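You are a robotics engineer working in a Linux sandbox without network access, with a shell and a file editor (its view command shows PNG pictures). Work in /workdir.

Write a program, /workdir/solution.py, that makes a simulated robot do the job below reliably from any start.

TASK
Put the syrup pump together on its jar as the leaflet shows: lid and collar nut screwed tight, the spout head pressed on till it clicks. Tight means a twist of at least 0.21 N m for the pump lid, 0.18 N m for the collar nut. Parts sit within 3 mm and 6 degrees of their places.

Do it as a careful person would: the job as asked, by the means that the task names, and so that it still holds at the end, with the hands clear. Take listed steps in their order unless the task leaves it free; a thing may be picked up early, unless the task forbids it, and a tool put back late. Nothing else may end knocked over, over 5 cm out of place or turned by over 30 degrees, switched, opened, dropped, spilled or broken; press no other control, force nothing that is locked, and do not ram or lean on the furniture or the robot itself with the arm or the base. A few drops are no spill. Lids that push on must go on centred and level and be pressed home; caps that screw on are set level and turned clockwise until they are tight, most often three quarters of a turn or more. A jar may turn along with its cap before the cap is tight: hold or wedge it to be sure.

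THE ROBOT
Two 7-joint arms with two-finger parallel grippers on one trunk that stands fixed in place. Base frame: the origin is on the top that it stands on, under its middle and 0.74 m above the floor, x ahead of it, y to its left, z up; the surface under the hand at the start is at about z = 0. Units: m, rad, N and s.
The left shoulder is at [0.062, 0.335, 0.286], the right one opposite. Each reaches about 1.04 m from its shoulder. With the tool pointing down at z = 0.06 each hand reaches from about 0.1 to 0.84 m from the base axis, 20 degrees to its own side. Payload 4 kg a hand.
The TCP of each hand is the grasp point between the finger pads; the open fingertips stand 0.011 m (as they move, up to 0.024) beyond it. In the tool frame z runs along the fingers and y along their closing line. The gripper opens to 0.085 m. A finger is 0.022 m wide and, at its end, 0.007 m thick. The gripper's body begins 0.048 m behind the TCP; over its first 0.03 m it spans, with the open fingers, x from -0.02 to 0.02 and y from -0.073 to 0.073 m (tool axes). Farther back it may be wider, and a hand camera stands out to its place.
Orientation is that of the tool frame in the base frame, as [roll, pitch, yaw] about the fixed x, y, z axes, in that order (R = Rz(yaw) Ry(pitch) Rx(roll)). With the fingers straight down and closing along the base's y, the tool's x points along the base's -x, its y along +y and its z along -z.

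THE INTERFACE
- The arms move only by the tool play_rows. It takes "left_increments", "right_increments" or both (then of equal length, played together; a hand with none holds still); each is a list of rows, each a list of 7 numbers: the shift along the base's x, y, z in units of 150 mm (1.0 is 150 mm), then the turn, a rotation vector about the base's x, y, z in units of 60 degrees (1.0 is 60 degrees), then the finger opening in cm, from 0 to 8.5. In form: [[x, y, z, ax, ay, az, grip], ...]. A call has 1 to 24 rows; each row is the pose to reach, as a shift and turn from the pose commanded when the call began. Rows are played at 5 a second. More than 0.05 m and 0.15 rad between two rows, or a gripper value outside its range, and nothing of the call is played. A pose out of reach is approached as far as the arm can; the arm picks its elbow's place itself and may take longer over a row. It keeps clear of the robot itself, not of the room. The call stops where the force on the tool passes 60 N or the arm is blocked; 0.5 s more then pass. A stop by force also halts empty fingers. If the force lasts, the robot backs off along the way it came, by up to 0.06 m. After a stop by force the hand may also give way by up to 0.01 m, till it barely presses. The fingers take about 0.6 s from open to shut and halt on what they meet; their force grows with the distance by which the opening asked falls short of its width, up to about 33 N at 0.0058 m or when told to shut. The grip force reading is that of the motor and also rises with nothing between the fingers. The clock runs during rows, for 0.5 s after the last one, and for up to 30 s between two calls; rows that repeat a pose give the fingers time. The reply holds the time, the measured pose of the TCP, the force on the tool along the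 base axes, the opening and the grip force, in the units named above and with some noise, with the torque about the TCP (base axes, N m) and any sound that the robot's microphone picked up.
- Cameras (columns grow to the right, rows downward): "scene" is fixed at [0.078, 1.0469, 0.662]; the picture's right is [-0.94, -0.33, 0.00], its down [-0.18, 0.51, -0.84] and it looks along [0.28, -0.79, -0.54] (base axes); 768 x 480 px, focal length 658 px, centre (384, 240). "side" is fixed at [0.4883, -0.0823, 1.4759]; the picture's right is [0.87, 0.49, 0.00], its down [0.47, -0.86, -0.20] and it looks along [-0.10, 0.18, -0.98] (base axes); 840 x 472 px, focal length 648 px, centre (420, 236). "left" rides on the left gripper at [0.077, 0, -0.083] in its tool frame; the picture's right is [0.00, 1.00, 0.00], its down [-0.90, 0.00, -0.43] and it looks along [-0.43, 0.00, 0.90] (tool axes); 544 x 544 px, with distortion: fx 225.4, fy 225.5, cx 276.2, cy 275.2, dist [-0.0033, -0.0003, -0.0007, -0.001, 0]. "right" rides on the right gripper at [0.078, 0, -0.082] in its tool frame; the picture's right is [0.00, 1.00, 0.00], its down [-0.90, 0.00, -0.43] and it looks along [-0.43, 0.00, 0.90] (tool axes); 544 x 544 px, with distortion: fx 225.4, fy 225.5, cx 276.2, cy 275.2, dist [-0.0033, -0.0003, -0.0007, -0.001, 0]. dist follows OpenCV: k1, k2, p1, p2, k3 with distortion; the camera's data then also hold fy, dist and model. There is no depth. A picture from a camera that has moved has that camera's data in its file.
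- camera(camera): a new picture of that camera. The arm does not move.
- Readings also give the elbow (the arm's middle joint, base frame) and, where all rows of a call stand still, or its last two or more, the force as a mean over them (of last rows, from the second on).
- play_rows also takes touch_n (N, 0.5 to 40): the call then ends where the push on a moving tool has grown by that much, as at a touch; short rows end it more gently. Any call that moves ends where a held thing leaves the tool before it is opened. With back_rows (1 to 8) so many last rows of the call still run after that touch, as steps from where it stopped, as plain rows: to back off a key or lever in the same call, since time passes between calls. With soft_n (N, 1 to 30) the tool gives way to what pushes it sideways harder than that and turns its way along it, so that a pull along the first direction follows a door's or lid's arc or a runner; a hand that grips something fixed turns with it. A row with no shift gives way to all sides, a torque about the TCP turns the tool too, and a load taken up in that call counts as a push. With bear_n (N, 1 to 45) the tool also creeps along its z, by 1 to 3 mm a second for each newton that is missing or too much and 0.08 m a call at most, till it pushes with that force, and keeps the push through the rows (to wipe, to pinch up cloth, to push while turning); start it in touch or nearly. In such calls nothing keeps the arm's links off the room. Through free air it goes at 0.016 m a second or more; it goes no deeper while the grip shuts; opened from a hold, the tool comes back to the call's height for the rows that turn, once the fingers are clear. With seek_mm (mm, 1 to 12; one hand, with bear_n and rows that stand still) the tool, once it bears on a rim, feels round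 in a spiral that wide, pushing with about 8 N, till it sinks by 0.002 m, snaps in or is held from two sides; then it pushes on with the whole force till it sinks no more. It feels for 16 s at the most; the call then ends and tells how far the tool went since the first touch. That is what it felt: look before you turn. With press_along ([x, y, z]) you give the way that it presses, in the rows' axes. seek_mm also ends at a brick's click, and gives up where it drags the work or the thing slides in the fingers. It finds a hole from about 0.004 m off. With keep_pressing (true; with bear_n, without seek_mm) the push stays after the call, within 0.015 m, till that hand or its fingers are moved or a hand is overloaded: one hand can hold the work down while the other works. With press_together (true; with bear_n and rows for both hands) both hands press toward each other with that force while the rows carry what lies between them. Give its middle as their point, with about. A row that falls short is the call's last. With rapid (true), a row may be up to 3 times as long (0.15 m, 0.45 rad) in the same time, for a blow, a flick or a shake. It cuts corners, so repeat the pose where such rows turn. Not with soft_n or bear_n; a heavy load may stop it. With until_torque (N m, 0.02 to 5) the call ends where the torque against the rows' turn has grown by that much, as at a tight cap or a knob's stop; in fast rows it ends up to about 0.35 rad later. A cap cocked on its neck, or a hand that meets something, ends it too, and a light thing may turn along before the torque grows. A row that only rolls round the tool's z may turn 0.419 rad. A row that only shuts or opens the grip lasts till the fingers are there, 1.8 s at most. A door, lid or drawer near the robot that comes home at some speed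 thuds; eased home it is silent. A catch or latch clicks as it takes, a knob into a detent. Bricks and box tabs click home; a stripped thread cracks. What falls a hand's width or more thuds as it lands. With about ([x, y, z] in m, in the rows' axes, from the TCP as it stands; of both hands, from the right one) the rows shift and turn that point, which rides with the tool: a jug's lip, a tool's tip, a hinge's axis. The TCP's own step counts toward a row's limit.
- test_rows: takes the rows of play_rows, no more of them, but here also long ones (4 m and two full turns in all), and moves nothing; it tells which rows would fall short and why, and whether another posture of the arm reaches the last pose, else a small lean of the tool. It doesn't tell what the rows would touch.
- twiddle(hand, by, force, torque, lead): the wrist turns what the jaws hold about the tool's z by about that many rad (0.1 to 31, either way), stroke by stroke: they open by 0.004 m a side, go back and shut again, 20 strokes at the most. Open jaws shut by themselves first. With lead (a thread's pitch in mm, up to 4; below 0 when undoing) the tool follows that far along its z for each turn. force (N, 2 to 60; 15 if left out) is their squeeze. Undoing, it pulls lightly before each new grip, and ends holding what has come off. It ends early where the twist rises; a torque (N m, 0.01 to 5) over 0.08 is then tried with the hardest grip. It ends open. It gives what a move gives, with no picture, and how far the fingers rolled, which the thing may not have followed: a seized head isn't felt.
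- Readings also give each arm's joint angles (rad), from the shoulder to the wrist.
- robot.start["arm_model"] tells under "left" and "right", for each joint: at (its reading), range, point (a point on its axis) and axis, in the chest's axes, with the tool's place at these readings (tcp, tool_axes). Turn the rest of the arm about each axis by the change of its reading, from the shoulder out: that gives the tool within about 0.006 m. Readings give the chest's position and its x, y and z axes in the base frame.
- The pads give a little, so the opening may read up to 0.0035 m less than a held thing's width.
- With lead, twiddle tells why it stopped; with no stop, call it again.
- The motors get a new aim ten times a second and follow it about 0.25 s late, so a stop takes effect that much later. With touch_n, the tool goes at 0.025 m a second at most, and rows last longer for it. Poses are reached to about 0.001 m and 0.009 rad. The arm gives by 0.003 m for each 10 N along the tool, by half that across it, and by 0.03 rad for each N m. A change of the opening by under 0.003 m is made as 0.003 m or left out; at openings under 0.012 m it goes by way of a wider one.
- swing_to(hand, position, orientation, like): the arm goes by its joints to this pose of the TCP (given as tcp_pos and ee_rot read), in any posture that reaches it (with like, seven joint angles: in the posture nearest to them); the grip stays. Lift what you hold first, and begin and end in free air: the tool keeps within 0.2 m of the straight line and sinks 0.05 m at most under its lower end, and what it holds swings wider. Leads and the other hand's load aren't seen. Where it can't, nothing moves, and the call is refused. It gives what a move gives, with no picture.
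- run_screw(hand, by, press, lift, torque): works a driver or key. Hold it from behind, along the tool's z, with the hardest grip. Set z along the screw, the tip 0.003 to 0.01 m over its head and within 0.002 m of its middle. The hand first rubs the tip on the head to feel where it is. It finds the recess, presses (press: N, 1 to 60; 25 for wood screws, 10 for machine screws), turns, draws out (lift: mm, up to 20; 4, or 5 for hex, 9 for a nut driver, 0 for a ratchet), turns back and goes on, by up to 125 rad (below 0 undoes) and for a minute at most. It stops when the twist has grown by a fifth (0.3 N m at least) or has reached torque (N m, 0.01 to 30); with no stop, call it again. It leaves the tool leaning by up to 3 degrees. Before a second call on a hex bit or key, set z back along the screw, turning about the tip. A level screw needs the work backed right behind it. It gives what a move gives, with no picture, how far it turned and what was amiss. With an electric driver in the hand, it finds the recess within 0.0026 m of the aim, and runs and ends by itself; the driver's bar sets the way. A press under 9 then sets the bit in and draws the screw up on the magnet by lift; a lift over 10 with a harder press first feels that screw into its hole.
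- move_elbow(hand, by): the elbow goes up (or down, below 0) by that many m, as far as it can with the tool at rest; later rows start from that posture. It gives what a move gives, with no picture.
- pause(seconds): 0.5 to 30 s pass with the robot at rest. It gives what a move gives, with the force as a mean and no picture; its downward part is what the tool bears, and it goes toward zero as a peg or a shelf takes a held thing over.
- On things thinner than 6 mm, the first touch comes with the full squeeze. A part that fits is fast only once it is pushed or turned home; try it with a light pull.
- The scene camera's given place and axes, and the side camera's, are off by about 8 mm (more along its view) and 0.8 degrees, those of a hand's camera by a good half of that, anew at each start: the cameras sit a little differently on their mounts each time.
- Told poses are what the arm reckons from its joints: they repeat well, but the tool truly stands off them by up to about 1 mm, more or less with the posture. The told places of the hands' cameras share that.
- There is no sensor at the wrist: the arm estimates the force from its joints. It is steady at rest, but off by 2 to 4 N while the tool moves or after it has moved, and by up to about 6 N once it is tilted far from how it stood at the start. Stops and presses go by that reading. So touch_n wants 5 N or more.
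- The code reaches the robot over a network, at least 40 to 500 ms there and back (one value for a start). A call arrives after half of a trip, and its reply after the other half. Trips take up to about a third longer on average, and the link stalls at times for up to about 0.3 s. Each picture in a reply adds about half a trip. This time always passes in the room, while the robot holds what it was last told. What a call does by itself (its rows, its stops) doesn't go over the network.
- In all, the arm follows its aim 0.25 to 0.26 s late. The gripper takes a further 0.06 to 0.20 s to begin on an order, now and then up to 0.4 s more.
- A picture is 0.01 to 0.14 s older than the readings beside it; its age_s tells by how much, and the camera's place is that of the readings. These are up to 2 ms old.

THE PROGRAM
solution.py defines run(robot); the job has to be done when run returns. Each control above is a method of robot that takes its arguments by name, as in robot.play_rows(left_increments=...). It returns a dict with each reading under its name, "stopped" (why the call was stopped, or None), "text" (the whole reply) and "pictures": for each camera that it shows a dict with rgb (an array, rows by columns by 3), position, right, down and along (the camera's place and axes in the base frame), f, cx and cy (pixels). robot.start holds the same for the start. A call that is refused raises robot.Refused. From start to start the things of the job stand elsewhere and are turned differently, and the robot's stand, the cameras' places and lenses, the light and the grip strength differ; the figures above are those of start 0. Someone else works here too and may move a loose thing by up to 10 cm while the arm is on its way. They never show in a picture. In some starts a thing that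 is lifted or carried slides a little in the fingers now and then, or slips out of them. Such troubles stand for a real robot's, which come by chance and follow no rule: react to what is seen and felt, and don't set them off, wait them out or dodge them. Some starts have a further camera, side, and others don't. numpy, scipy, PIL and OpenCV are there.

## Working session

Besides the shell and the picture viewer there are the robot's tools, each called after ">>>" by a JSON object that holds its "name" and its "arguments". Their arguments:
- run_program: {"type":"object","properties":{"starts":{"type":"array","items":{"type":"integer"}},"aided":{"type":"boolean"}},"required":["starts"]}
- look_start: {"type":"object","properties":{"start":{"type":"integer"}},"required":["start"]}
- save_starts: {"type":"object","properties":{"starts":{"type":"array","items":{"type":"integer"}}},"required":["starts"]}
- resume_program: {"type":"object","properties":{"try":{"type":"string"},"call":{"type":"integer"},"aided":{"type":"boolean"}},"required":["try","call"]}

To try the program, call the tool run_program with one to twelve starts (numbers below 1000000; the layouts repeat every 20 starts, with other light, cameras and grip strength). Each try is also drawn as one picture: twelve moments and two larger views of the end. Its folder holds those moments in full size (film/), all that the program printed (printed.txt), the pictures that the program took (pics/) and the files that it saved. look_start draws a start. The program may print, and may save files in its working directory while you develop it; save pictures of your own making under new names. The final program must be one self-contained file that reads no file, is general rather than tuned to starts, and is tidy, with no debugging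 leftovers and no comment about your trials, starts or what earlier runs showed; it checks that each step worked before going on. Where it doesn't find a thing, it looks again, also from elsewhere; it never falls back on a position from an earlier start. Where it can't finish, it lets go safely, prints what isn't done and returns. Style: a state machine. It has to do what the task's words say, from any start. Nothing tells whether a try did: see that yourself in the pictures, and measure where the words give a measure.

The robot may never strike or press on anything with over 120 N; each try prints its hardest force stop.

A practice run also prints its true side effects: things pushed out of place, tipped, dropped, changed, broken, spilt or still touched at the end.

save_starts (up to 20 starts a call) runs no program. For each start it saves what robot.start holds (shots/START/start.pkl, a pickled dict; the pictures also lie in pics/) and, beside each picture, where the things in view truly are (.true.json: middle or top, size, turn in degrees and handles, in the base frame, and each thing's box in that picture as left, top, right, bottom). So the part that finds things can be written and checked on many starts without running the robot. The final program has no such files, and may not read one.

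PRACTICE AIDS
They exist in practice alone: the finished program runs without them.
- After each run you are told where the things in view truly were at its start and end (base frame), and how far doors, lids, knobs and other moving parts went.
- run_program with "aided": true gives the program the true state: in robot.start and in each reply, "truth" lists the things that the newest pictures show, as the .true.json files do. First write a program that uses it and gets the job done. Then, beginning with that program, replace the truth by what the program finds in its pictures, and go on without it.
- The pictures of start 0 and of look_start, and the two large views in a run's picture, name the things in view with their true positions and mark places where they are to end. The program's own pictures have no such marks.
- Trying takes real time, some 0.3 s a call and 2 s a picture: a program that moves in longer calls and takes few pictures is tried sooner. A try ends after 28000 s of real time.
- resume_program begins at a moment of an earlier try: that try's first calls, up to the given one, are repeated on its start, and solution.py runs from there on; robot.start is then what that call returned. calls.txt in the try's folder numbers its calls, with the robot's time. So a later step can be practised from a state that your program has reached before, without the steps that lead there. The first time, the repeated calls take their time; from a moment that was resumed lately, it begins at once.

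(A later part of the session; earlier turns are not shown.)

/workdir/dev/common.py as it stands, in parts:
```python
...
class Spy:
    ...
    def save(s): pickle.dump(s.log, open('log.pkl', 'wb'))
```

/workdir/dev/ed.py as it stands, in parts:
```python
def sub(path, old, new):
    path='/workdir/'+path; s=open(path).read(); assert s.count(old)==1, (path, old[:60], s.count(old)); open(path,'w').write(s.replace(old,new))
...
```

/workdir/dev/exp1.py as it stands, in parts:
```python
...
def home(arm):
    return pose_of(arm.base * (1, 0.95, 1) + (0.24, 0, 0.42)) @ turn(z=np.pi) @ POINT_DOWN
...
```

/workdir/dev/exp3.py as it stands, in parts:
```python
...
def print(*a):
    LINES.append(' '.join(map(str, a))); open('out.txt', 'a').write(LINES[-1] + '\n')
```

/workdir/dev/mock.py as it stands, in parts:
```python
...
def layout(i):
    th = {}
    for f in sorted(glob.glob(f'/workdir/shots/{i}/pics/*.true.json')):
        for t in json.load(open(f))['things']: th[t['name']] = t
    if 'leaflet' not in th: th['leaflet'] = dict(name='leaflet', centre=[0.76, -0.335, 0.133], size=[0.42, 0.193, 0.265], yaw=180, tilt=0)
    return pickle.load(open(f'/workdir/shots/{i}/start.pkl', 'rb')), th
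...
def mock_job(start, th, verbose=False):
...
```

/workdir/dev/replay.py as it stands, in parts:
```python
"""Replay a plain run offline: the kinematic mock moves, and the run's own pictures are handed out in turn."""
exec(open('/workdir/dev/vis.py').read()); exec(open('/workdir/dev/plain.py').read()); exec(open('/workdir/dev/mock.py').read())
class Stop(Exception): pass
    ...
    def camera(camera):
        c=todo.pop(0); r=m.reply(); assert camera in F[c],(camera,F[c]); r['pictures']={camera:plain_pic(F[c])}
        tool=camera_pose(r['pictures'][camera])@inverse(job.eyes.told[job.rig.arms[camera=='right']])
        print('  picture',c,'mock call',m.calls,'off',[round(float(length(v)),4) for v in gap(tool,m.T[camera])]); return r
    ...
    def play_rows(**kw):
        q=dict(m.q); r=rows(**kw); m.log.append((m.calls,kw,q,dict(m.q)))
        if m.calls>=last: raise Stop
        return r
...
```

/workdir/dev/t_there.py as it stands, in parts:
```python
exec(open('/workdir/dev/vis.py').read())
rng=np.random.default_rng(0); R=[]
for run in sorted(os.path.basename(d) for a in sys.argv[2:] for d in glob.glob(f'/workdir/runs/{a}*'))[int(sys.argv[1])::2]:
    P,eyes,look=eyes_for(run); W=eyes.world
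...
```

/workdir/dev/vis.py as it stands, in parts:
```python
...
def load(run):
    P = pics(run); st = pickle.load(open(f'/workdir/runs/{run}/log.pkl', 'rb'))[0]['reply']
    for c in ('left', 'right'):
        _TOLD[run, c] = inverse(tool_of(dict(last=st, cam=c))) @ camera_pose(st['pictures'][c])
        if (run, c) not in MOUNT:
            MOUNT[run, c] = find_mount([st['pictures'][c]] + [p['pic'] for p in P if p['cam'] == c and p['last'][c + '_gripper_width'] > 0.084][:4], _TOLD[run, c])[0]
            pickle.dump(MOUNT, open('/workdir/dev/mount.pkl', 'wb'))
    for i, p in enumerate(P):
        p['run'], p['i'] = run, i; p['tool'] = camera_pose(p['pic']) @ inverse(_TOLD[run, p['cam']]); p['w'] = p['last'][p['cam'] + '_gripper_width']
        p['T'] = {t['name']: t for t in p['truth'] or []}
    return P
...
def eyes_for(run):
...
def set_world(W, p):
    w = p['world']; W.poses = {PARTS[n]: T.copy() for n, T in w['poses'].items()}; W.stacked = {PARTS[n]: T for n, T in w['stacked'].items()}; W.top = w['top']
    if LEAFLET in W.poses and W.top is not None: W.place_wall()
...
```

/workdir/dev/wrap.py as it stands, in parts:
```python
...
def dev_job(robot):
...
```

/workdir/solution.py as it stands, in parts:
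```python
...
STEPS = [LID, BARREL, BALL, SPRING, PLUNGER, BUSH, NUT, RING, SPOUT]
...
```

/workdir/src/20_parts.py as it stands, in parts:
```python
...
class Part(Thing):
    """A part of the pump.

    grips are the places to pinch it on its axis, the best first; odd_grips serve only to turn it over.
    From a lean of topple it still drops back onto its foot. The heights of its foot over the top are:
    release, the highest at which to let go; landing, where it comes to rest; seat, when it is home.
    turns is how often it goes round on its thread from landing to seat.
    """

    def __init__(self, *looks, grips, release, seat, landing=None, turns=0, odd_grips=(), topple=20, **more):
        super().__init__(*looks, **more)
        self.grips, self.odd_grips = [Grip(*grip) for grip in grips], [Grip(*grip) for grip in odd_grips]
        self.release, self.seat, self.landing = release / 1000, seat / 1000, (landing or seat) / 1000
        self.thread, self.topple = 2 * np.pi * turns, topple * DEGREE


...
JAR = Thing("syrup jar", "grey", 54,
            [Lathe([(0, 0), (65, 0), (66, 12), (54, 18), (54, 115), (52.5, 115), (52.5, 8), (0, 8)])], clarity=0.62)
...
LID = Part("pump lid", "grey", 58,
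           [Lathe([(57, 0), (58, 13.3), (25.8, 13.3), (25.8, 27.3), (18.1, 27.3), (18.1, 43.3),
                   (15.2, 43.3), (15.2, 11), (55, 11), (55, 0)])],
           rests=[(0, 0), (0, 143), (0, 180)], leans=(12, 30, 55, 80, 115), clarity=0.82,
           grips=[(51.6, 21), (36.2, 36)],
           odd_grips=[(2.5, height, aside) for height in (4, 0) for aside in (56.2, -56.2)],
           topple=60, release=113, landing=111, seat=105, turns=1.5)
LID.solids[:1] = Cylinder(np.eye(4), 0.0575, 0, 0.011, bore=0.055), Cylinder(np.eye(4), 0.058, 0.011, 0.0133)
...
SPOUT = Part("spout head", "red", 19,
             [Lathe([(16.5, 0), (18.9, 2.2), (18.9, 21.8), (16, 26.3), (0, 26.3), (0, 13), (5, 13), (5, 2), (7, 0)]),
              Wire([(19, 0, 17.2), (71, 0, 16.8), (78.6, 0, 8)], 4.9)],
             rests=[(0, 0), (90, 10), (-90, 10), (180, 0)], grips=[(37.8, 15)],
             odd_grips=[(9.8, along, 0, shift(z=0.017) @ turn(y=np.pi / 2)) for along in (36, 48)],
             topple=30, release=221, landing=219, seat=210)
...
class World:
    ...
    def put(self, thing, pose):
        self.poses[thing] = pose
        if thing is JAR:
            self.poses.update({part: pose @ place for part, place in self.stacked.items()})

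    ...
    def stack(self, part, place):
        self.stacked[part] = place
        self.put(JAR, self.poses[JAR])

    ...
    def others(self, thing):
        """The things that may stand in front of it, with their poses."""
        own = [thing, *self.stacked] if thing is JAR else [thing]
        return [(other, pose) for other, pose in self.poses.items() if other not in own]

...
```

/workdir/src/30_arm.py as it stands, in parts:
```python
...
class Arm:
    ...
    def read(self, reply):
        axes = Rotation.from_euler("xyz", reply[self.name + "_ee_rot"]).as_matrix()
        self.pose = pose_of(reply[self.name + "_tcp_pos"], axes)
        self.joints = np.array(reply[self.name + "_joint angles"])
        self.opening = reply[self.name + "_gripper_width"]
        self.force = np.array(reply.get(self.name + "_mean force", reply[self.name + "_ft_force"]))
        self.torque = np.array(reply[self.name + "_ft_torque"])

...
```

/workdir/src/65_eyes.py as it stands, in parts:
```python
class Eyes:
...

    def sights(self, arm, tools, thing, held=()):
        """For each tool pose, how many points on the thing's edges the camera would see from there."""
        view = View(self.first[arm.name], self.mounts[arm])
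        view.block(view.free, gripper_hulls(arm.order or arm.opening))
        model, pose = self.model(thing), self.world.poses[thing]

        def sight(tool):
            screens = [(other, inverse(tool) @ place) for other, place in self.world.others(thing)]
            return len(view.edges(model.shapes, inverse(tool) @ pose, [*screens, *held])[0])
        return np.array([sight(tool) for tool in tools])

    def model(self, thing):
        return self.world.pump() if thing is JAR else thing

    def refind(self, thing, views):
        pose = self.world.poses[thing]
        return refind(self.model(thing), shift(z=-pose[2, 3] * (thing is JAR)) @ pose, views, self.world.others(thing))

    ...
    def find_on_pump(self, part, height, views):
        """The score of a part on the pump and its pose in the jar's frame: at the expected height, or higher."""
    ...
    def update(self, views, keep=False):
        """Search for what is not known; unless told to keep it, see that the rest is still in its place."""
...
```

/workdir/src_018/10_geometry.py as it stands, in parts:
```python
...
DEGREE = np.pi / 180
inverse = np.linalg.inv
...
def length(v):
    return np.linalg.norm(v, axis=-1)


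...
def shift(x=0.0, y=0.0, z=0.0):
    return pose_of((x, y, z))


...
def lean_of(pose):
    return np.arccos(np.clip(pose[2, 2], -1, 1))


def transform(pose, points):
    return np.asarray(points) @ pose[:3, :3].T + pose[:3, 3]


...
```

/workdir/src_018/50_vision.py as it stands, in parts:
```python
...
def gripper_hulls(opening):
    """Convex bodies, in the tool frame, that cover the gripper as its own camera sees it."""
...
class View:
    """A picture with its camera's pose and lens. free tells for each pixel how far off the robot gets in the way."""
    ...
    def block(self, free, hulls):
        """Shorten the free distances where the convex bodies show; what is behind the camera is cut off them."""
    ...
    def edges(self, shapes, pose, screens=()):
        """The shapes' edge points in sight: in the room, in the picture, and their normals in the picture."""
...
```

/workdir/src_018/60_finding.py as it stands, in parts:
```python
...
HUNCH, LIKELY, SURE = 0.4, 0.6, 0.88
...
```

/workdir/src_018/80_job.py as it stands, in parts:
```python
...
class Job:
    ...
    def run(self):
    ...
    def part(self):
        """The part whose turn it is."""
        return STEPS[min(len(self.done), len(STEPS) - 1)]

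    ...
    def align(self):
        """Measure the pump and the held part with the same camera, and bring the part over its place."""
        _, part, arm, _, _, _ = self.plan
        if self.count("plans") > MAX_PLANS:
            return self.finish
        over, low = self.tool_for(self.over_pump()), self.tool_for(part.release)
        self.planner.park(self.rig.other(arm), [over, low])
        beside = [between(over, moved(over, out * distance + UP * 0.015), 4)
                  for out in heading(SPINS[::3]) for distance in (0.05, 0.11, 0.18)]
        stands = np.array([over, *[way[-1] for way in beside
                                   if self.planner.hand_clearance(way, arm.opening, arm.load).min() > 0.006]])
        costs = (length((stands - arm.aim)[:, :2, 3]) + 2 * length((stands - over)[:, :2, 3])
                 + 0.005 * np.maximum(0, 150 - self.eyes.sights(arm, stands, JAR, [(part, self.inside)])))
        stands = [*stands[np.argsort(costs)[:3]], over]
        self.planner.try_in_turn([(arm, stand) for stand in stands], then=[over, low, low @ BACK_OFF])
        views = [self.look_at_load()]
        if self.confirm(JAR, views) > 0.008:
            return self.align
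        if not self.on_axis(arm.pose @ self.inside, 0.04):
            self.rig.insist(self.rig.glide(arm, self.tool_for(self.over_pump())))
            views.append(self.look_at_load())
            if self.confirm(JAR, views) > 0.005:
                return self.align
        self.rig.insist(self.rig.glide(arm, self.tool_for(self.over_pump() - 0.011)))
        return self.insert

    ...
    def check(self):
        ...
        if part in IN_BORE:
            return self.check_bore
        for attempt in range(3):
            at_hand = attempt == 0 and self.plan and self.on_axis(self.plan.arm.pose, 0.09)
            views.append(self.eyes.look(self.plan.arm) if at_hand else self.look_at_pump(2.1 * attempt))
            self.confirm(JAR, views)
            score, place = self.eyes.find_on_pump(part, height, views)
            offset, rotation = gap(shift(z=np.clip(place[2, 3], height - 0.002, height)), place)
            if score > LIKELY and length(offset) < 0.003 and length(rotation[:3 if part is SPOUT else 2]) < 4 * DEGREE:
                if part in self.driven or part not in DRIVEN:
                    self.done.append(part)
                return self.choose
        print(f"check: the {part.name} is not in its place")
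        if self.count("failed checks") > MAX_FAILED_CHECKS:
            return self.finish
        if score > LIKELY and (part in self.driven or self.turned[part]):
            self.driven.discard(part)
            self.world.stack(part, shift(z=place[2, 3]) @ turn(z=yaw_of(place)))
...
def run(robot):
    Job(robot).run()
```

```bash
cd /workdir && export OMP_NUM_THREADS=1 && cat > dev/t_sights.py <<'E'
exec(open('/workdir/dev/vis.py').read()); exec(open('/workdir/dev/mock.py').read())
for a in sys.argv[1:]:
    m,job=mock_job(*layout(int(a))); E=job.eyes; s0=E.sights
    def sights(arm,tools,thing,held=()):
        r=s0(arm,tools,thing,held)
        if held:
            view = View(E.first[arm.name], E.mounts[arm]); view.block(view.free, gripper_hulls(arm.order or arm.opening))
            model, pose = E.model(thing), E.world.poses[thing]; up=[]
            for tool in tools:
                screens = [(other, inverse(tool) @ place) for other, place in E.world.others(thing)]
                P=view.edges(model.shapes, inverse(tool) @ pose, [*screens, *held])[0]; up.append(np.sum(transform(tool,P)[:,2]>0.1) if len(P) else 0)
            up=np.array(up); d=length((tools-tools[0])[:,:2,3])
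            print(a,held[0][0].name,'over',r[0],up[0],'| best by distance',[(int(r[k].max()),int(up[k].max())) for k in [abs(d-x)<0.01 for x in (0.05,0.11,0.18)] if k.any()],flush=True)
        return r
    E.sights=sights; job.run()
E
(python3 dev/t_sights.py 10 3 > /tmp/b0.txt 2>&1 & python3 dev/t_sights.py 11 4 > /tmp/b1.txt 2>&1; wait); cat /tmp/b0.txt /tmp/b1.txt; cat src/50_vision.py
```

```text
10 pump lid over 240 58 | best by distance [(329, 140), (402, 180), (346, 171)]
10 pump barrel over 127 118 | best by distance [(108, 78), (146, 116), (251, 220)]
10 valve ball over 356 292 | best by distance [(450, 330), (493, 340), (476, 299)]
10 pump spring over 463 336 | best by distance [(489, 342), (491, 340), (474, 296)]
10 pump plunger over 328 269 | best by distance [(395, 285), (442, 301), (443, 291)]
10 guide bush over 277 254 | best by distance [(341, 312), (440, 330), (455, 324)]
10 collar nut over 537 401 | best by distance [(546, 395), (542, 378), (510, 335)]
10 portion ring over 360 300 | best by distance [(419, 313), (446, 314), (443, 288)]
10 spout head over 438 328 | best by distance [(460, 323), (471, 322), (470, 302)]
the pump is put together
3 pump lid over 12 0 | best by distance [(158, 114), (308, 186), (406, 188)]
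3 pump barrel over 118 118 | best by distance [(88, 68), (65, 18), (135, 135)]
3 valve ball over 359 295 | best by distance [(444, 328), (493, 338), (482, 305)]
3 pump spring over 358 296 | best by distance [(415, 316), (478, 325), (481, 324)]
3 pump plunger over 253 225 | best by distance [(295, 263), (409, 284), (421, 280)]
3 guide bush over 384 326 | best by distance [(434, 340), (472, 336), (470, 333)]
3 collar nut over 360 301 | best by distance [(431, 345), (490, 352), (491, 347)]
3 portion ring over 449 335 | best by distance [(465, 326), (468, 328), (454, 289)]
3 spout head over 323 264 | best by distance [(403, 311), (447, 308), (442, 298)]
the pump is put together
11 pump lid over 239 58 | best by distance [(334, 140), (396, 170), (345, 203)]
11 pump barrel over 144 135 | best by distance [(115, 93), (129, 64), (182, 182)]
11 valve ball over 496 369 | best by distance [(502, 358), (503, 354), (486, 303)]
11 pump spring over 360 298 | best by distance [(432, 316), (479, 328), (466, 301)]
11 pump plunger over 325 267 | best by distance [(399, 286), (436, 296), (439, 292)]
11 guide bush over 385 328 | best by distance [(438, 334), (474, 337), (473, 324)]
11 collar nut over 470 364 | best by distance [(504, 372), (516, 373), (501, 338)]
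11 portion ring over 449 337 | best by distance [(464, 327), (467, 327), (455, 290)]
11 spout head over 438 328 | best by distance [(467, 325), (473, 323), (458, 292)]
the pump is put together
4 pump lid over 240 58 | best by distance [(334, 141), (392, 175), (346, 203)]
4 pump barrel over 123 116 | best by distance [(97, 73), (139, 110), (232, 205)]
4 valve ball over 543 377 | best by distance [(536, 369), (526, 340), (502, 314)]
4 pump spring over 461 335 | best by distance [(487, 339), (494, 341), (472, 293)]
4 pump plunger over 404 293 | best by distance [(441, 308), (463, 311), (451, 285)]
4 guide bush over 392 334 | best by distance [(436, 338), (471, 339), (468, 328)]
4 collar nut over 470 364 | best by distance [(510, 372), (518, 373), (493, 330)]
4 portion ring over 449 337 | best by distance [(464, 324), (466, 325), (459, 294)]
4 spout head over 337 279 | best by distance [(407, 312), (446, 311), (441, 292)]
the pump is put together


# ----------------------------------------------------------------------------
# Vision: pictures of the hand cameras, and fitting the shapes' edges to them
# ----------------------------------------------------------------------------

SAMPLE_PIXELS, NEAR = 2.5, 0.01

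# Each colour as ranges of blue against red, of green and of lightness, all counted from the wood of the top.
COLOURS = {"grey": [(0.1, 0.8), (-0.23, 0.14), (-9, 9)], "white": [(0.1, 0.8), (-0.23, 0.14), (-0.35, 9)],
           "black": [(-0.2, 0.8), (-0.23, 0.14), (-9, -0.3)], "blue": [(0.65, 9), (-0.4, 0.1), (-9, 9)],
           "green": [(0.2, 1.2), (0.17, 9), (-9, 9)], "yellow": [(-9, -0.1), (0.08, 9), (-9, 9)],
           "red": [(-9, -0.1), (-9, -0.17), (-9, 9)], "wood": [(-0.35, 0.28), (-0.2, 0.2), (-9, 9)]}

# Straight edges on one side of the open gripper, in the tool frame (mm); they show where the camera sits.
GRIPPER_EDGES = np.array([
    [(-11.15, 42.83, 4.72), (-11.11, 42.78, -24.91)], [(6.44, 41.85, 8.24), (-4.94, 42.76, 10.28)],
    [(10.73, 47.81, 7.09), (10.69, 42.67, 6.99)], [(7.03, 56.0, -8.29), (7.12, 56.0, -21.68)],
    [(16.9, 29.47, -50.05), (16.95, 20.81, -60.17)], [(17.2, 37.85, -58.52), (17.28, 28.26, -69.77)],
    [(9.99, 14.89, -49.3), (10.13, 8.21, -49.37)], [(9.98, 6.66, -49.63), (10.05, 0.97, -51.19)],
    [(12.64, 73.04, -44.02), (12.74, 71.23, -57.38)], [(-12.07, 61.77, -44.81), (-12.01, 59.25, -63.78)],
    [(6.89, 66.18, -33.71), (6.99, 61.11, -31.96)]])


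def gripper_hulls(opening):
    """Convex bodies, in the tool frame, that cover the gripper as its own camera sees it."""
    half, tip = 500 * opening, 1000 * tip_depth(opening)
    pad = [(11, y, z) for y in (half, half + 7) for z in (tip - 3, tip - 38)] + [(7, half, tip), (7, half + 7, tip)]
    finger = [(7, y, z) for y in (half + 3, half + 14) for z in (tip - 6, tip - 50)]
    links = [(17, half + 1, tip - 43), (17, half + 9, tip - 39), (13, half + 27, tip - 45), (13, half + 32, tip - 50),
             (13, 72, -90), (17, 6.5, -77), (-17, 6.5, -77)]
    palm = [(10, 0, -49), (10, 17, -49), (18, 22, -60), (30, 30, -85), (30, 0, -85)]
    return [np.vstack([body, np.multiply(body, (-1, 1, 1))]) * (1, side, 1) / 1000
            for body in (pad, finger, links, palm) for side in (1, -1)]


def camera_pose(picture):
    axes = np.column_stack([picture[axis] for axis in ("right", "down", "along")])
    return pose_of(picture["position"], Rotation.from_matrix(axes).as_matrix())


class View:
    """A picture with its camera's pose and lens. free tells for each pixel how far off the robot gets in the way."""

    def __init__(self, picture, pose):
        self.pose, self.eye = pose, pose[:3, 3]
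        self.focal = np.array([picture["f"], picture.get("fy", picture["f"])])
        self.centre = np.array([picture["cx"], picture["cy"]])
        self.distortion = picture.get("dist", [0] * 5)
        self.tones = cv2.GaussianBlur(np.asarray(picture["rgb"], np.float32), (0, 0), 0.6)
        self.free = np.pad(np.full(np.subtract(self.tones.shape[:2], 6), np.inf, np.float32), 3)
        self.wood, self.maps = np.zeros(3), {}

    def shades(self):
        """For each pixel how blue against red, how green and how light it is."""
        return np.log(self.tones + 8) @ np.array([(-1, -0.5, 1 / 3), (0, 1, 1 / 3), (1, -0.5, 1 / 3)], np.float32)

    def tint(self, colour):
        """For each pixel how far it has that colour, from 0 to 1."""
        if colour not in self.maps:
            low, high = np.transpose(COLOURS[colour])
            shades = self.shades() - self.wood
            within = np.clip(np.minimum(shades - low, high - shades) / (0.18, 0.1, 0.35), 0, 1)
            self.maps[colour] = within.prod(axis=2).astype(np.float32)
        return self.maps[colour]

    def grain(self, blur):
        """For each pixel the way that edges run there, as a vector of twice their angle; faint ones keep it short."""
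        if blur not in self.maps:
            across, down = (cv2.Scharr(self.tones, cv2.CV_32F, *order, scale=1 / 32) for order in ((1, 0), (0, 1)))
            tensor = np.stack([across ** 2 - down ** 2, 2 * across * down, across ** 2 + down ** 2], axis=2).sum(axis=3)
            tensor = cv2.GaussianBlur(tensor, (0, 0), blur)
            self.maps[blur] = (tensor[..., :2] / (tensor[..., 2:] + 80 / blur)).astype(np.float16)
        return self.maps[blur]

    def block(self, free, hulls):
        """Shorten the free distances where the convex bodies show; what is behind the camera is cut off them."""
        layer = np.full_like(free, np.inf)
        for distance, hull in sorted(((length(hull - self.eye).min(), hull) for hull in hulls), key=score_of)[::-1]:
            depth = (hull - self.eye) @ self.pose[:3, 2] - NEAR
            front = depth > 0
            if front.any():
                share = depth[front, None] / (depth[front, None] - depth[~front])
                cuts = hull[front, None] + share[..., None] * (hull[~front] - hull[front, None])
                pixels = self.project(np.vstack([hull[front], cuts.reshape(-1, 3)]))
                corners = cv2.convexHull(np.clip(pixels, -3e4, 3e4).round().astype(np.int32))
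                cv2.fillConvexPoly(layer, corners, float(distance))
                cv2.polylines(layer, [corners], True, float(distance), 2)
        return np.minimum(free, layer, out=free)

    def project(self, points):
        local = (points - self.eye) @ self.pose[:3, :3]
        x, y = np.moveaxis(local[..., :2] / np.maximum(local[..., 2:], 0.003), -1, 0)
        k1, k2, p1, p2, k3 = self.distortion
        r2 = x * x + y * y
        near = r2 < 5
        swell = 1 + near * (r2 * (k1 + r2 * (k2 + r2 * k3)) + 2 * p1 * y + 2 * p2 * x)
        return np.stack([x * swell + near * p2 * r2, y * swell + near * p1 * r2], axis=-1) * self.focal + self.centre

    def edges(self, shapes, pose, screens=()):
        """The shapes' edge points in sight: in the room, in the picture, and their normals in the picture."""
        eye = transform(inverse(pose), self.eye)
        spacing = SAMPLE_PIXELS * length(eye - shapes[0].skin.mean(axis=0)) / self.focal[0]
        points, tangents = joined([shape.edges(eye, spacing) for shape in shapes])
        for shape in shapes:
            seen = ~shape.hides(points, eye)
            points, tangents = points[seen], tangents[seen]
        points, tangents = transform(pose, points), tangents @ pose[:3, :3].T
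        pixels = self.project(points)
        along = unit(self.project(points + 1e-4 * tangents) - pixels)
        seen = self.sees(points, screens)
        return points[seen], pixels[seen], along[seen, ::-1] * (1, -1)

    def sees(self, points, screens=()):
        """Which points are in the picture and hidden neither by the robot nor by the screens: (thing, pose) pairs."""
        rays, distances = unit(points - self.eye), length(points - self.eye)
        seen = (look_up(self.free, self.project(points)) > distances) & (rays @ self.pose[:3, 2] * distances > NEAR)
        for thing, pose in screens:
            passing = length(np.cross(rays, transform(pose, thing.centre) - self.eye))
            near = np.flatnonzero(seen & (passing < thing.reach))
            for shape in thing.shapes if len(near) else ():
                seen[near] &= ~shape.hides(transform(inverse(pose), points[near]), transform(inverse(pose), self.eye))
        return seen

    def nearest_edges(self, pixels, normals, reach):
        """How far along each normal the picture has its likeliest edge, and how much that edge counts."""
        offsets = np.arange(-2 * reach - 2, 2 * reach + 3) / 2
        across = np.array([-1, 0, 1])[:, None, None] * normals[:, ::-1] * (1, -1)
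        spots = ((pixels + across)[:, :, None] + offsets[:, None] * normals[:, None]).astype(np.float32)
        strips = cv2.remap(self.tones, spots.reshape(-1, len(offsets), 2), None, cv2.INTER_CUBIC)
        strips = strips.reshape(3, len(pixels), -1, 3)
        profile = strips.mean(axis=0)
        slope = length(profile[:, 2:] - profile[:, :-2])
        askew = length(strips[2] - strips[0])[:, 2:-2] / 2
        before, here, after = slope[:, :-2], slope[:, 1:-1], slope[:, 2:]
        worth = (here >= before) * (here > after) * here ** 2 / (here ** 2 + (2 * askew) ** 2 + 10 ** 2)
        best = np.arange(len(pixels)), np.argmax(worth * np.sqrt(here) * np.exp(-(offsets[2:-2] / reach) ** 2), axis=1)
        peak = (after - before)[best] / np.maximum(2 * here - before - after, 1e-6)[best] / 4
        return offsets[2:-2][best[1]] + np.clip(peak, -0.25, 0.25), worth[best]

    def sensitivity(self, points, normals):
        """Pixels that edge points move along their normals for each metre along the base axes."""
        moves = self.project(points + 1e-5 * np.eye(3)[:, None]) - self.project(points)
        return np.sum(moves * normals, axis=2).T / 1e-5


def look_up(image, pixels):
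    columns, rows = np.moveaxis(np.clip(np.rint(pixels), 0, np.subtract(image.shape[1::-1], 1)).astype(int), -1, 0)
    return image[rows, columns]


def freedom(shifts=(), turns=()):
    """The ways in which a fit may change a pose, each as long as it is likely: rows of shift and rotation vector."""
    return np.array([[*item, 0, 0, 0] for item in shifts] + [[0, 0, 0, *item] for item in turns])


def fit(shapes, pose, views, ways, pivot=None, screens=(), reaches=(4, 3, 2, 2)):
    """Move the shapes till their edges lie on the pictures'; gives the pose and the share of edges that match."""
    pivot = transform(pose, shapes[0].skin.mean(axis=0)) if pivot is None else pivot
    amounts, now, match = np.zeros(len(ways)), pose, 0.0
    for reach in reaches:
        pieces = []
        for view in views:
            points, pixels, normals = view.edges(shapes, now, screens)
            if len(points):
                pull = view.sensitivity(points, normals)
                slopes = np.hstack([pull, np.cross(points - pivot, pull)]) @ ways.T
                pieces.append((slopes, *view.nearest_edges(pixels, normals, reach)))
        if not pieces:
            return pose, 0.0
        slopes, offsets, worth = joined(pieces)
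        step = np.zeros(len(ways))
        for tolerance in reach * np.array([0.6, 0.4, 0.3, 0.25, 0.25]):
            weights = worth / (1 + ((offsets - slopes @ step) / tolerance) ** 2) ** 2
            weighed = slopes.T * weights
            step = np.linalg.solve(weighed @ slopes + np.eye(len(ways)), weighed @ offsets - amounts)
        amounts += step
        offset, rotation = np.split(amounts @ ways, 2)
        now = pose_of(pivot + offset) @ turn(*rotation) @ pose_of(-pivot) @ pose
        match = np.sum(worth * np.exp(-((offsets - slopes @ step) / 0.8) ** 2)) / (len(worth) + 10)
    return now, match


def find_mount(pictures, told):
    """Where the camera truly sits on the tool, from pictures of the open gripper; and how well they match."""
    views = [View(picture, told) for picture in pictures]
    shapes = [Lines(np.vstack([GRIPPER_EDGES, GRIPPER_EDGES * (1, -1, 1)]))]
    ways, pivot = freedom(0.005 * np.eye(3), 0.008 * np.eye(3)), told[:3, 3]
    guesses = [fit(shapes, pose_of(0.007 * np.subtract(offset, 1)), views[:2], ways, pivot, reaches=(20, 14, 9, 5, 3))
               for offset in np.ndindex(3, 3, 3)]
    pose, match = fit(shapes, max(guesses, key=lambda item: item[1])[0], views, ways, pivot, reaches=(3, 2, 2))
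    return inverse(pose) @ told, match
```

```bash
cd /workdir && export OMP_NUM_THREADS=1 && python3 - <<'E'
exec(open('/workdir/dev/ed.py').read())
block('src/65_eyes.py','    def sights(','    def model(','''    def sights(self, arm, tools, thing, held=()):
        """For each tool pose, how many points on the thing's edges the camera would see; of the jar, only its top."""
        view = View(self.first[arm.name], self.mounts[arm])
        view.block(view.free, gripper_hulls(arm.order or arm.opening))
        model, pose = self.model(thing), self.world.poses[thing]

        def sight(tool):
            screens = [(other, inverse(tool) @ place) for other, place in self.world.others(thing)]
            points = view.edges(model.shapes, inverse(tool) @ pose, [*screens, *held])[0]
            return np.sum(transform(tool, points)[:, 2] > LID.seat - 0.005) if thing is JAR else len(points)
        return np.array([sight(tool) for tool in tools])

''')
sub('src/80_job.py','0.005 * np.maximum(0, 150 - self.eyes.sights','0.005 * np.maximum(0, 140 - self.eyes.sights')
sub('src/80_job.py','''            if score > LIKELY and length(offset) < 0.003 and length(rotation[:3 if part is SPOUT else 2]) < 4 * DEGREE:
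''','''            if score > LIKELY and length(offset) < 0.003 and length(rotation[:3 if part is SPOUT else 2]) < part.askew:
''')
sub('src/20_parts.py','''    From a lean of topple it still drops back onto its foot. The heights of its foot over the top are:
    release, the highest at which to let go; landing, where it comes to rest; seat, when it is home.
    turns is how often it goes round on its thread from landing to seat.
    """

    def __init__(self, *looks, grips, release, seat, landing=None, turns=0, odd_grips=(), topple=20, **more):
''','''    From a lean of topple it still drops back onto its foot. The heights of its foot over the top are:
    release, the highest at which to let go; landing, where it comes to rest; seat, when it is home.
    turns is how often it goes round on its thread from landing to seat, and askew how crooked it may sit there.
    """

    def __init__(self, *looks, grips, release, seat, landing=None, turns=0, odd_grips=(), topple=20, askew=4, **more):
''')
sub('src/20_parts.py','''        self.thread, self.topple = 2 * np.pi * turns, topple * DEGREE
''','''        self.thread, self.topple, self.askew = 2 * np.pi * turns, topple * DEGREE, askew * DEGREE
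''')
sub('src/20_parts.py','topple=60, release=113, landing=111, seat=105, turns=1.5)','topple=60, release=112, landing=111, seat=105, turns=1.5, askew=1.3)')
E
cat > dev/t_lidlean.py <<'E'
exec(open('/workdir/dev/vis.py').read())
for run in sorted(os.path.basename(d) for a in sys.argv[2:] for d in glob.glob(f'/workdir/runs/{a}*'))[int(sys.argv[1])::2]:
    if not os.path.exists(f'/workdir/runs/{run}/log.pkl'): continue
    P,eyes,look=eyes_for(run); W=eyes.world; out=[]
    for p in P:
        if p['tag']=='check pump lid' and 'pump lid' in p['T']:
            set_world(W,p); t=p['T']['pump lid']; z=t['centre'][2]-t['size'][2]/2
            h=LID.seat if z<0.108 else LID.landing
            W.stack(LID,shift(z=h)); V=[look(p)]; W.put(JAR,eyes.refind(JAR,V)[1])
            s,pl=eyes.find_on_pump(LID,h,V); out.append(f'[z {1000*z:.0f} s {s:.2f} lean {lean_of(pl)/DEGREE:.1f} true {t["tilt"]}]')
    print(run,*out,flush=True)
E
(python3 dev/t_lidlean.py 0 014_ 015_ 016_ > /tmp/b0.txt 2>&1 & python3 dev/t_lidlean.py 1 014_ 015_ 016_ > /tmp/b1.txt 2>&1; wait); cat /tmp/b0.txt /tmp/b1.txt
```

```text
014_start73 [z 112 s 1.12 lean 0.2 true 0] [z 106 s 0.91 lean 0.1 true 0]
014_start75 [z 112 s 1.17 lean 0.2 true 0] [z 106 s 1.05 lean 0.2 true 0]
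014_start77 [z 112 s 1.19 lean 0.3 true 0] [z 106 s 0.93 lean 0.5 true 0]
014_start79 [z 112 s 1.09 lean 0.2 true 0] [z 106 s 1.01 lean 0.1 true 0]
014_start81 [z 112 s 0.89 lean 0.2 true 0] [z 106 s 0.90 lean 0.1 true 0]
014_start83 [z 112 s 1.18 lean 0.1 true 0] [z 106 s 1.06 lean 0.2 true 0]
015_start84 [z 112 s 1.09 lean 0.3 true 0] [z 106 s 1.04 lean 0.2 true 0]
015_start86 [z 112 s 1.11 lean 0.3 true 0] [z 106 s 1.00 lean 0.1 true 0]
015_start88 [z 112 s 1.05 lean 0.2 true 0] [z 106 s 0.97 lean 0.1 true 0]
015_start90 [z 112 s 1.16 lean 0.2 true 0] [z 106 s 0.99 lean 0.2 true 0]
015_start93 [z 112 s 1.13 lean 0.3 true 0] [z 106 s 0.94 lean 0.2 true 0]
015_start95 [z 112 s 1.14 lean 0.0 true 0] [z 106 s 0.98 lean 0.2 true 0]
016_start100 [z 112 s 1.02 lean 0.2 true 0] [z 106 s 0.96 lean 0.1 true 0]
016_start102 [z 112 s 1.18 lean 0.3 true 0] [z 106 s 0.91 lean 0.2 true 0]
016_start104 [z 112 s 0.99 lean 0.1 true 0] [z 106 s 0.93 lean 0.4 true 0]
016_start106 [z 112 s 1.14 lean 0.1 true 0] [z 106 s 0.93 lean 0.1 true 0]
016_start108 [z 112 s 1.16 lean 0.4 true 0] [z 106 s 0.99 lean 0.4 true 0]
016_start110 [z 112 s 1.18 lean 0.2 true 0] [z 106 s 0.92 lean 0.2 true 0]
014_start74 [z 112 s 1.15 lean 0.3 true 0] [z 106 s 1.06 lean 0.2 true 0]
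014_start76 [z 112 s 1.17 lean 0.1 true 0] [z 106 s 0.99 lean 0.1 true 0]
014_start78 [z 112 s 1.11 lean 0.4 true 0] [z 106 s 0.79 lean 0.3 true 0]
014_start80
014_start82 [z 112 s 1.19 lean 0.1 true 0] [z 106 s 0.95 lean 0.2 true 0]
014_start91 [z 112 s 1.17 lean 0.4 true 0] [z 106 s 1.00 lean 0.2 true 0]
015_start85 [z 112 s 1.12 lean 0.2 true 0] [z 106 s 0.95 lean 0.3 true 0]
015_start87 [z 112 s 1.12 lean 0.2 true 0] [z 106 s 0.95 lean 0.2 true 0]
015_start89 [z 112 s 1.00 lean 0.3 true 0] [z 106 s 0.96 lean 0.0 true 0]
015_start92 [z 112 s 1.09 lean 0.2 true 0] [z 106 s 1.01 lean 0.1 true 0]
015_start94 [z 112 s 1.11 lean 0.1 true 0] [z 106 s 1.04 lean 0.5 true 0]
015_start98 [z 112 s 1.14 lean 0.1 true 0] [z 106 s 0.89 lean 0.1 true 0]
016_start101 [z 112 s 1.01 lean 0.1 true 0] [z 106 s 0.98 lean 0.3 true 0]
016_start103 [z 112 s 1.09 lean 0.3 true 0] [z 106 s 0.89 lean 0.4 true 0]
016_start105 [z 112 s 1.10 lean 0.2 true 0] [z 106 s 1.00 lean 0.2 true 0]
016_start107 [z 112 s 1.07 lean 0.2 true 0] [z 106 s 0.87 lean 0.3 true 0]
016_start109 [z 112 s 1.09 lean 0.3 true 0] [z 106 s 0.90 lean 0.1 true 0]
016_start111 [z 113 s 1.04 lean 2.2 true 3] [z 106 s 0.94 lean 0.2 true 0]
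```

```bash
cd /workdir && ls -t dev | head -50 | tr '\n' ' '; grep -l -i resume dev/*.py; ls runs | tail -20; cat runs/020_start131/solution.py | tail -30; sed -n 190,204p runs/018_start131/calls.txt; cat runs/018_start130/printed.txt; sed -n 28,75p runs/018_start130/calls.txt | tr '\n' ';'
```

```text
t_lidlean.py t_sights.py t_131.py vis.py mount.pkl t_there.py t_ik3.py replay.py plain.py t_first.py plain_pics.py wrap.py t_carry.py t_att.py t_survey2.py held0.pkl held1.pkl t_held2.py t_held.py t_slide.py t_why.py cand.pkl t_cand3.py t_cand2.py cand1.pkl cand0.pkl cand2.pkl t_cand.py t_rank3.py t_rank2.py rank0.pkl rank1.pkl t_rank.py t_lay.py drop.py mock.py t_leaf.py t_near.py t_flip.py t_mock.py t_yaw.py held.pkl t_over.py t_mover.py t_hand.py t_miss3.py t_miss2.py t_miss.py t_slips.py askew.py 017_start121
017_start122
017_start123
018_start124
018_start125
018_start126
018_start127
018_start128
018_start129
018_start130
018_start131
018_start140
018_start141
018_start142
018_start143
019_start143
020_start130
020_start131
020_start143
021_start130
    patch(G, 'label_bearing', after_label)
    def after_update(r, *a, **k):
        T = {}
        for e in spy.log[-60:]:
            if e['tag'] == spy.tag: T.update({t['name']: t for t in e['reply'].get('truth', [])})
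        spy.log.append(dict(n=spy.n, call='note', tag=spy.tag, args={}, reply=dict(truth=list(T.values()))))
        note('      top', (job.world.top.ravel() * 100).round(), 'walls', job.world.walls)
        for th in THINGS: note('      ', th.name, job.world.poses[th][:3, 3] * 1000 if th in job.world.poses else 'MISSING', err(th, job.world.poses.get(th)))
    patch(E, 'update', after_update)
    def after_shoot(r, arm):
        spy.log[-1]['world'] = dict(poses={t.name: T for t, T in job.world.poses.items()}, stacked={t.name: T for t, T in job.world.stacked.items()}, inside=job.inside, top=job.world.top)
    patch(E, 'shoot', after_shoot)
    patch(job, 'twist', lambda r, *a: note(f'      twist {a[0]:.2f} -> {r} total {job.turned[job.plan.part]:.2f}', spy.st(job.plan.arm)))
    patch(job, 'lower', lambda r, *a: note('      lower', spy.st(job.plan.arm), f'foot {1000 * job.foot_height():.1f}', err(job.plan.part, job.plan.arm.pose @ job.inside)))
    def wrapped(name, f):
        def g():
            if spy.last['clock'] > 1500: raise RuntimeError('dev time limit')
            spy.tag = f'{name} {job.part.name}'; t0 = time.process_time(); note(f'#{spy.n} t={spy.last["clock"]:.0f} {spy.tag}')
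            r = f(); p = job.plan
            if name == 'choose' and p: note(f'      plan {p.arm.name} {p.part.name} cost {p.cost:.2f} tilt {180 - lean_of(p.hold.pose) / DEGREE:.0f} to lean {-1 if p.target is None else lean_of(p.target) / DEGREE:.0f} w {p.hold.width:.4f} final {p.final} cpu {time.process_time() - t0:.1f}')
            if name in ('grip', 'press'): note('      ', spy.st(p.arm))
            return r
        g.__name__ = name; return g
    for name in STATES: setattr(job, name, wrapped(name, getattr(job, name)))
    return job
def run(robot):
    job = dev_job(robot)
    try: job.run()
    except Exception: print(traceback.format_exc()[-1500:])
    finally: job.spy.save()
190 349.5 s play_rows
191 350.2 s play_rows
192 350.3 s camera
193 351.4 s play_rows
194 353.2 s play_rows
195 354.6 s play_rows
196 355.4 s play_rows
197 357.1 s play_rows
198 357.9 s play_rows
199 359.1 s play_rows
200 360.1 s play_rows
201 362.5 s play_rows
202 363.3 s play_rows
203 363.4 s camera
204 366.6 s play_rows
screw: the pump lid does not get tight
align: a move ended early: stopped in row 7 (left hand): the held thing left the tool; the commanded pose is now the measured one
set_down: a move ended early: stopped in row 2 (right hand): the held thing left the tool; the commanded pose is now the measured one
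the pump is put together
28 63.9 s camera;29 66.1 s play_rows;30 67.1 s play_rows;31 67.3 s camera;32 68.6 s play_rows;33 70.8 s play_rows;34 72.7 s play_rows;35 73.6 s play_rows;36 77.0 s play_rows;37 78.7 s play_rows;38 78.9 s camera;39 80.8 s play_rows;40 82.5 s play_rows;41 83.5 s play_rows;42 84.8 s play_rows;43 86.0 s play_rows;44 86.9 s play_rows;45 87.2 s camera;46 91.1 s play_rows;47 92.0 s play_rows;48 92.3 s camera;49 93.7 s play_rows;50 94.7 s play_rows;51 94.9 s camera;52 96.2 s play_rows;53 98.2 s play_rows;54 100.2 s play_rows;55 107.9 s play_rows;56 113.0 s play_rows;57 114.0 s play_rows;58 115.8 s play_rows;59 121.4 s play_rows;60 122.8 s play_rows;61 124.8 s play_rows;62 129.5 s play_rows;63 136.9 s play_rows;64 138.0 s play_rows;65 139.8 s play_rows;66 141.9 s play_rows;67 143.8 s play_rows;68 149.7 s play_rows;69 154.9 s play_rows;70 155.9 s play_rows;71 158.1 s play_rows;72 160.2 s play_rows;73 162.1 s play_rows;74 169.5 s play_rows;75 170.5 s play_rows;
```

```bash
cd /workdir && sed -n 1,32p dev/wrap.py | cut -c1-220; cat build.py; tail -25 runs/019_start143/solution.py; tail -25 runs/021_start130/solution.py | cut -c1-200; cat dev/drop.py; cat dev/log.sh
```

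```text
# ---- development wrapper
import builtins, traceback
np.set_printoptions(precision=1, suppress=True, linewidth=200)
STATES = 'survey search read_label choose approach grip lift set_down align insert press release screw check check_bore recover finish'.split()
MAX_SETBACKS = 5
def dev_job(robot):
    out = open('out.txt', 'w'); G = globals(); real_print = builtins.print
    def note(*a): real_print(*a, file=out, flush=True)
    def both(*a):
        note(*a)
        if not str(a[0]).startswith('   #'): real_print(*a)
    G['print'] = both; G['note'] = note
    spy = Spy(robot); job = Job(spy); job.spy = spy
    def truth(name):
        for t in spy.log[-1]['reply'].get('truth', []):
            if t['name'] == name: return truth_pose(t)
    def err(thing, T):
        U = truth(thing.name)
        if U is None or T is None: return 'no truth'
        a = np.arccos(np.clip(abs(T[:3, 2] @ U[:3, 2]) if thing is BARREL else T[:3, 2] @ U[:3, 2], -1, 1)) if thing.round or thing is SPRING else length(gap(T, U)[1])
        c = UP * 0.0695 if thing is BARREL else thing.centre
        return f'err {(transform(T, c) - transform(U, c)) * 1000} {a / DEGREE * (thing is not BALL):.1f}deg'
    job.err = err; job.truth = truth
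    E = job.eyes
    def patch(obj, name, after):
        f = obj[name] if isinstance(obj, dict) else getattr(obj, name)
        def g(*a, **k):
            r = f(*a, **k); after(r, *a, **k); return r
        obj.__setitem__(name, g) if isinstance(obj, dict) else setattr(obj, name, g)
    patch(E, 'refind', lambda r, th, *a, **k: spy.tag.startswith(('survey', 'search')) or note(f'      refind {th.name} {r[0]:.2f} {err(th, r[1])}'))
    patch(E, 'find_on_pump', lambda r, p, h, v: note(f'      on pump {p.name} {r[0]:.2f} off {(r[1][:3, 3] - UP * h) * 1000} lean {lean_of(r[1]) / DEGREE:.1f} yaw {yaw_of(r[1]) / DEGREE:.1f} {err(p, job.world.poses[JAR] 
import sys,glob
fs=sorted(glob.glob('/workdir/src/*.py'))+sys.argv[1:]
open('/workdir/solution.py','w').write(''.join(open(f).read() for f in fs))
import pickle
def run(robot):
    s=robot.start
    print({k:v for k,v in s.items() if k not in('pictures','arm_model')})
def run(robot):
    s=robot.start
    print(s['text'])
    print([(t['name'],t['centre'],t['yaw'],t['tilt']) for t in s.get('truth',[]) if t['name'] in('syrup jar','pump lid')])
    r=robot.camera(camera='scene')
    print([(t['name'],t['centre'],t['yaw'],t['tilt']) for t in r.get('truth',[]) if t['name'] in('syrup jar','pump lid')])


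# ---- practice: let parts go on the way, to try the recovery
_plain_dev_job = dev_job
def dev_job(robot):
    job = _plain_dev_job(robot); rig = job.rig; play = rig.play
    rng = np.random.default_rng(int(robot.start['pictures']['left']['rgb'].sum()))
    weights = np.array([3, 2, 0.7, 2, 2, 3, 3, 1.5, 3]); todo = set(rng.choice(9, DROPS, replace=False, p=weights / weights.sum()))
    def dropping(arm, path, **options):
        if job.spy.tag.startswith('align') and len(arm.load) and len(path) > 4 and not options and STEPS.index(job.plan.part) in todo:
            todo.discard(STEPS.index(job.plan.part)); k = int(rng.integers(1, min(len(path), 20) - 1))
            offset, rotation = gap(arm.aim, np.asarray(path[:k + 2]))
            grips = [0] * k + [min(8.5, 100 * arm.opening + 1.2)] * 2
            rig.call('play_rows', **{arm.name + '_increments': np.column_stack([offset / 0.15, rotation / (60 * DEGREE), grips]).tolist()})
            arm.aim, arm.aim_readings = arm.pose, 0
            reply = play(arm, [arm.aim] * 2)[1]
            note(f'      PRACTICE DROP {job.plan.part.name} row {k}/{len(path)} at {arm.pose[:3, 3] * 1000}')
            return False, dict(reply, stopped='practice drop')
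        return play(arm, path, **options)
    rig.play = dropping
    return job
DROPS = 2
MAX_SETBACKS = 5
#!/bin/bash
# usage: dev/log.sh run from to  (call numbers)
awk -v a=$2 -v b=$3 '/^#[0-9]/{n=substr($1,2)+0} n>=a && n<=b' /workdir/runs/$1/out.txt | grep -v "^       [a-z]" | sed 's/; the commanded pose.*//; s/the force on the tool changed by as much as was asked/TOUCH/; s/np.float64//g' | cut -c1-${4:-190}
```

```bash
cd /workdir && cat runs/019_start143/printed.txt | cut -c1-700; cat > dev/resume.py <<'E'


# ---- practice: go on from a moment of an earlier try
class Shim:
    def __init__(s, robot):
        s.robot, s.Refused = robot, robot.Refused
        s.start = dict(robot.start); s.start.setdefault('arm_model', ARM_MODEL)
        row = [[0, 0, 0, 0, 0, 0, 8.5]] * 3
        s.start.update(robot.play_rows(left_increments=row, right_increments=row))
        s.start['pictures'] = {n: robot.camera(camera=n)['pictures'][n] for n in ('left', 'right')}
    def __getattr__(s, name): return getattr(s.robot, name)
def run(robot):
    done, stop = PRESETS[min(PRESETS, key=lambda t: abs(t - robot.start['clock']))]
    job = dev_job(Shim(robot))
    for part in STEPS[:done]:
        job.done.append(part); job.driven.add(part); job.world.stacked[part] = shift(z=part.seat)
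    choose = job.choose
    def limited(): return job.finish if len(job.done) >= stop else choose()
    limited.__name__ = 'choose'; job.choose = limited
    try: job.run()
    except Exception: print(traceback.format_exc()[-1500:])
    finally: job.spy.save()
E
python3 - <<'E'
import pickle
st=pickle.load(open('/workdir/shots/0/start.pkl','rb'))
import json
m=json.loads(json.dumps(st['arm_model'],default=lambda a:a.tolist()))
open('/workdir/dev/resume_data.py','w').write('\nARM_MODEL = '+repr(m)+'\n')
E
cat > dev/presets.py <<'E'
PRESETS = {87: (0, 2), 107: (0, 2), 362: (4, 6)}
E
grep -n "stacked" src/65_eyes.py; python3 build.py dev/common.py dev/wrap.py dev/resume.py dev/resume_data.py dev/presets.py && python3 -c "import ast;ast.parse(open('solution.py').read())"
```

```text
{'stopped': 'stopped in row 21 (right hand): the arm was blocked (upper arm on something outside); the commanded pose is now the measured one', 'text': "clock: 75.0\nleft_tcp_pos: [0.3547, 0.1597, 0.4502]\nleft_ee_rot: [-3.14, 0.0, -0.522]\nleft_ft_force: [0.2, 0.9, 0.0]\nleft_ft_torque: [-0.08, 0.16, 0.01]\nleft_gripper_width: 0.0851\nleft_grip_force: 0.0\nleft_joint angles: [0.182, 0.089, -0.386, 1.314, 0.037, 1.745, -0.037]\nleft_elbow: [0.096, 0.3289, 0.7052]\nright_tcp_pos: [0.5647, -0.1019, 0.1987]\nright_ee_rot: [3.046, -0.395, 1.135]\nright_ft_force: [0.8, 0.7, -3.3]\nright_ft_torque: [0.24, 0.11, 0.02]\nright_gripper_width: 0.0521\nright_grip_force: 42.6\nright_joint angles: [-0.363
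151:            if thing in world.stacked or keep and thing in world.poses:
```

>>> {"name": "resume_program", "arguments": {"try": "018_start130", "call": 44, "aided": true}}

```text
start 130: the program ran to its end; ended at 397 s after 149 calls; force stops 0; side effects: none; picture: runs/022_start130/film.png
truly, at the start (base frame, m): syrup jar middle [0.352, 0.223, 0.058], turned 91.0 degrees; pump barrel middle [0.146, -0.002, 0.014], turned -89.0 degrees; valve ball middle [0.343, -0.238, 0.007], turned 65.0 degrees; pump spring middle [0.18, 0.115, 0.023], turned -78.0 degrees; pump plunger middle [0.309, -0.031, 0.054], turned -105.0 degrees; guide bush middle [0.539, 0.086, 0.013], turned 104.0 degrees; portion ring middle [0.27, -0.157, 0.008], turned -136.0 degrees; pump lid middle [0.347, 0.384, 0.022], turned 83.0 degrees; collar nut middle [0.194, 0.225, 0.014], turned 11.0 degrees; spout head middle [0.152, 0.451, 0.013], turned -132.0 degrees; leaflet middle [0.541, 0.367, 0.133], turned -90.0 degrees; drain rack middle [0.315, -0.007, 0.027], turned -105.0 degrees
truly, at the end (base frame, m): syrup jar middle [0.351, 0.222, 0.058], turned 91.0 degrees; pump barrel middle [0.351, 0.222, 0.088], turned -12.0 degrees; valve ball middle [0.343, -0.238, 0.007], turned 65.0 degrees; pump spring middle [0.18, 0.115, 0.023], turned -78.0 degrees; pump plunger middle [0.309, -0.031, 0.054], turned -105.0 degrees; guide bush middle [0.539, 0.086, 0.013], turned 104.0 degrees; portion ring middle [0.27, -0.157, 0.008], turned -136.0 degrees; pump lid middle [0.351, 0.222, 0.127], turned -93.0 degrees; collar nut middle [0.194, 0.225, 0.014], turned 11.0 degrees; spout head middle [0.152, 0.451, 0.013], turned -132.0 degrees; leaflet middle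 [0.541, 0.367, 0.133], turned -90.0 degrees
check: the pump lid is not in its place
not done: valve ball, pump spring, pump plunger, guide bush, collar nut, portion ring, spout head
```

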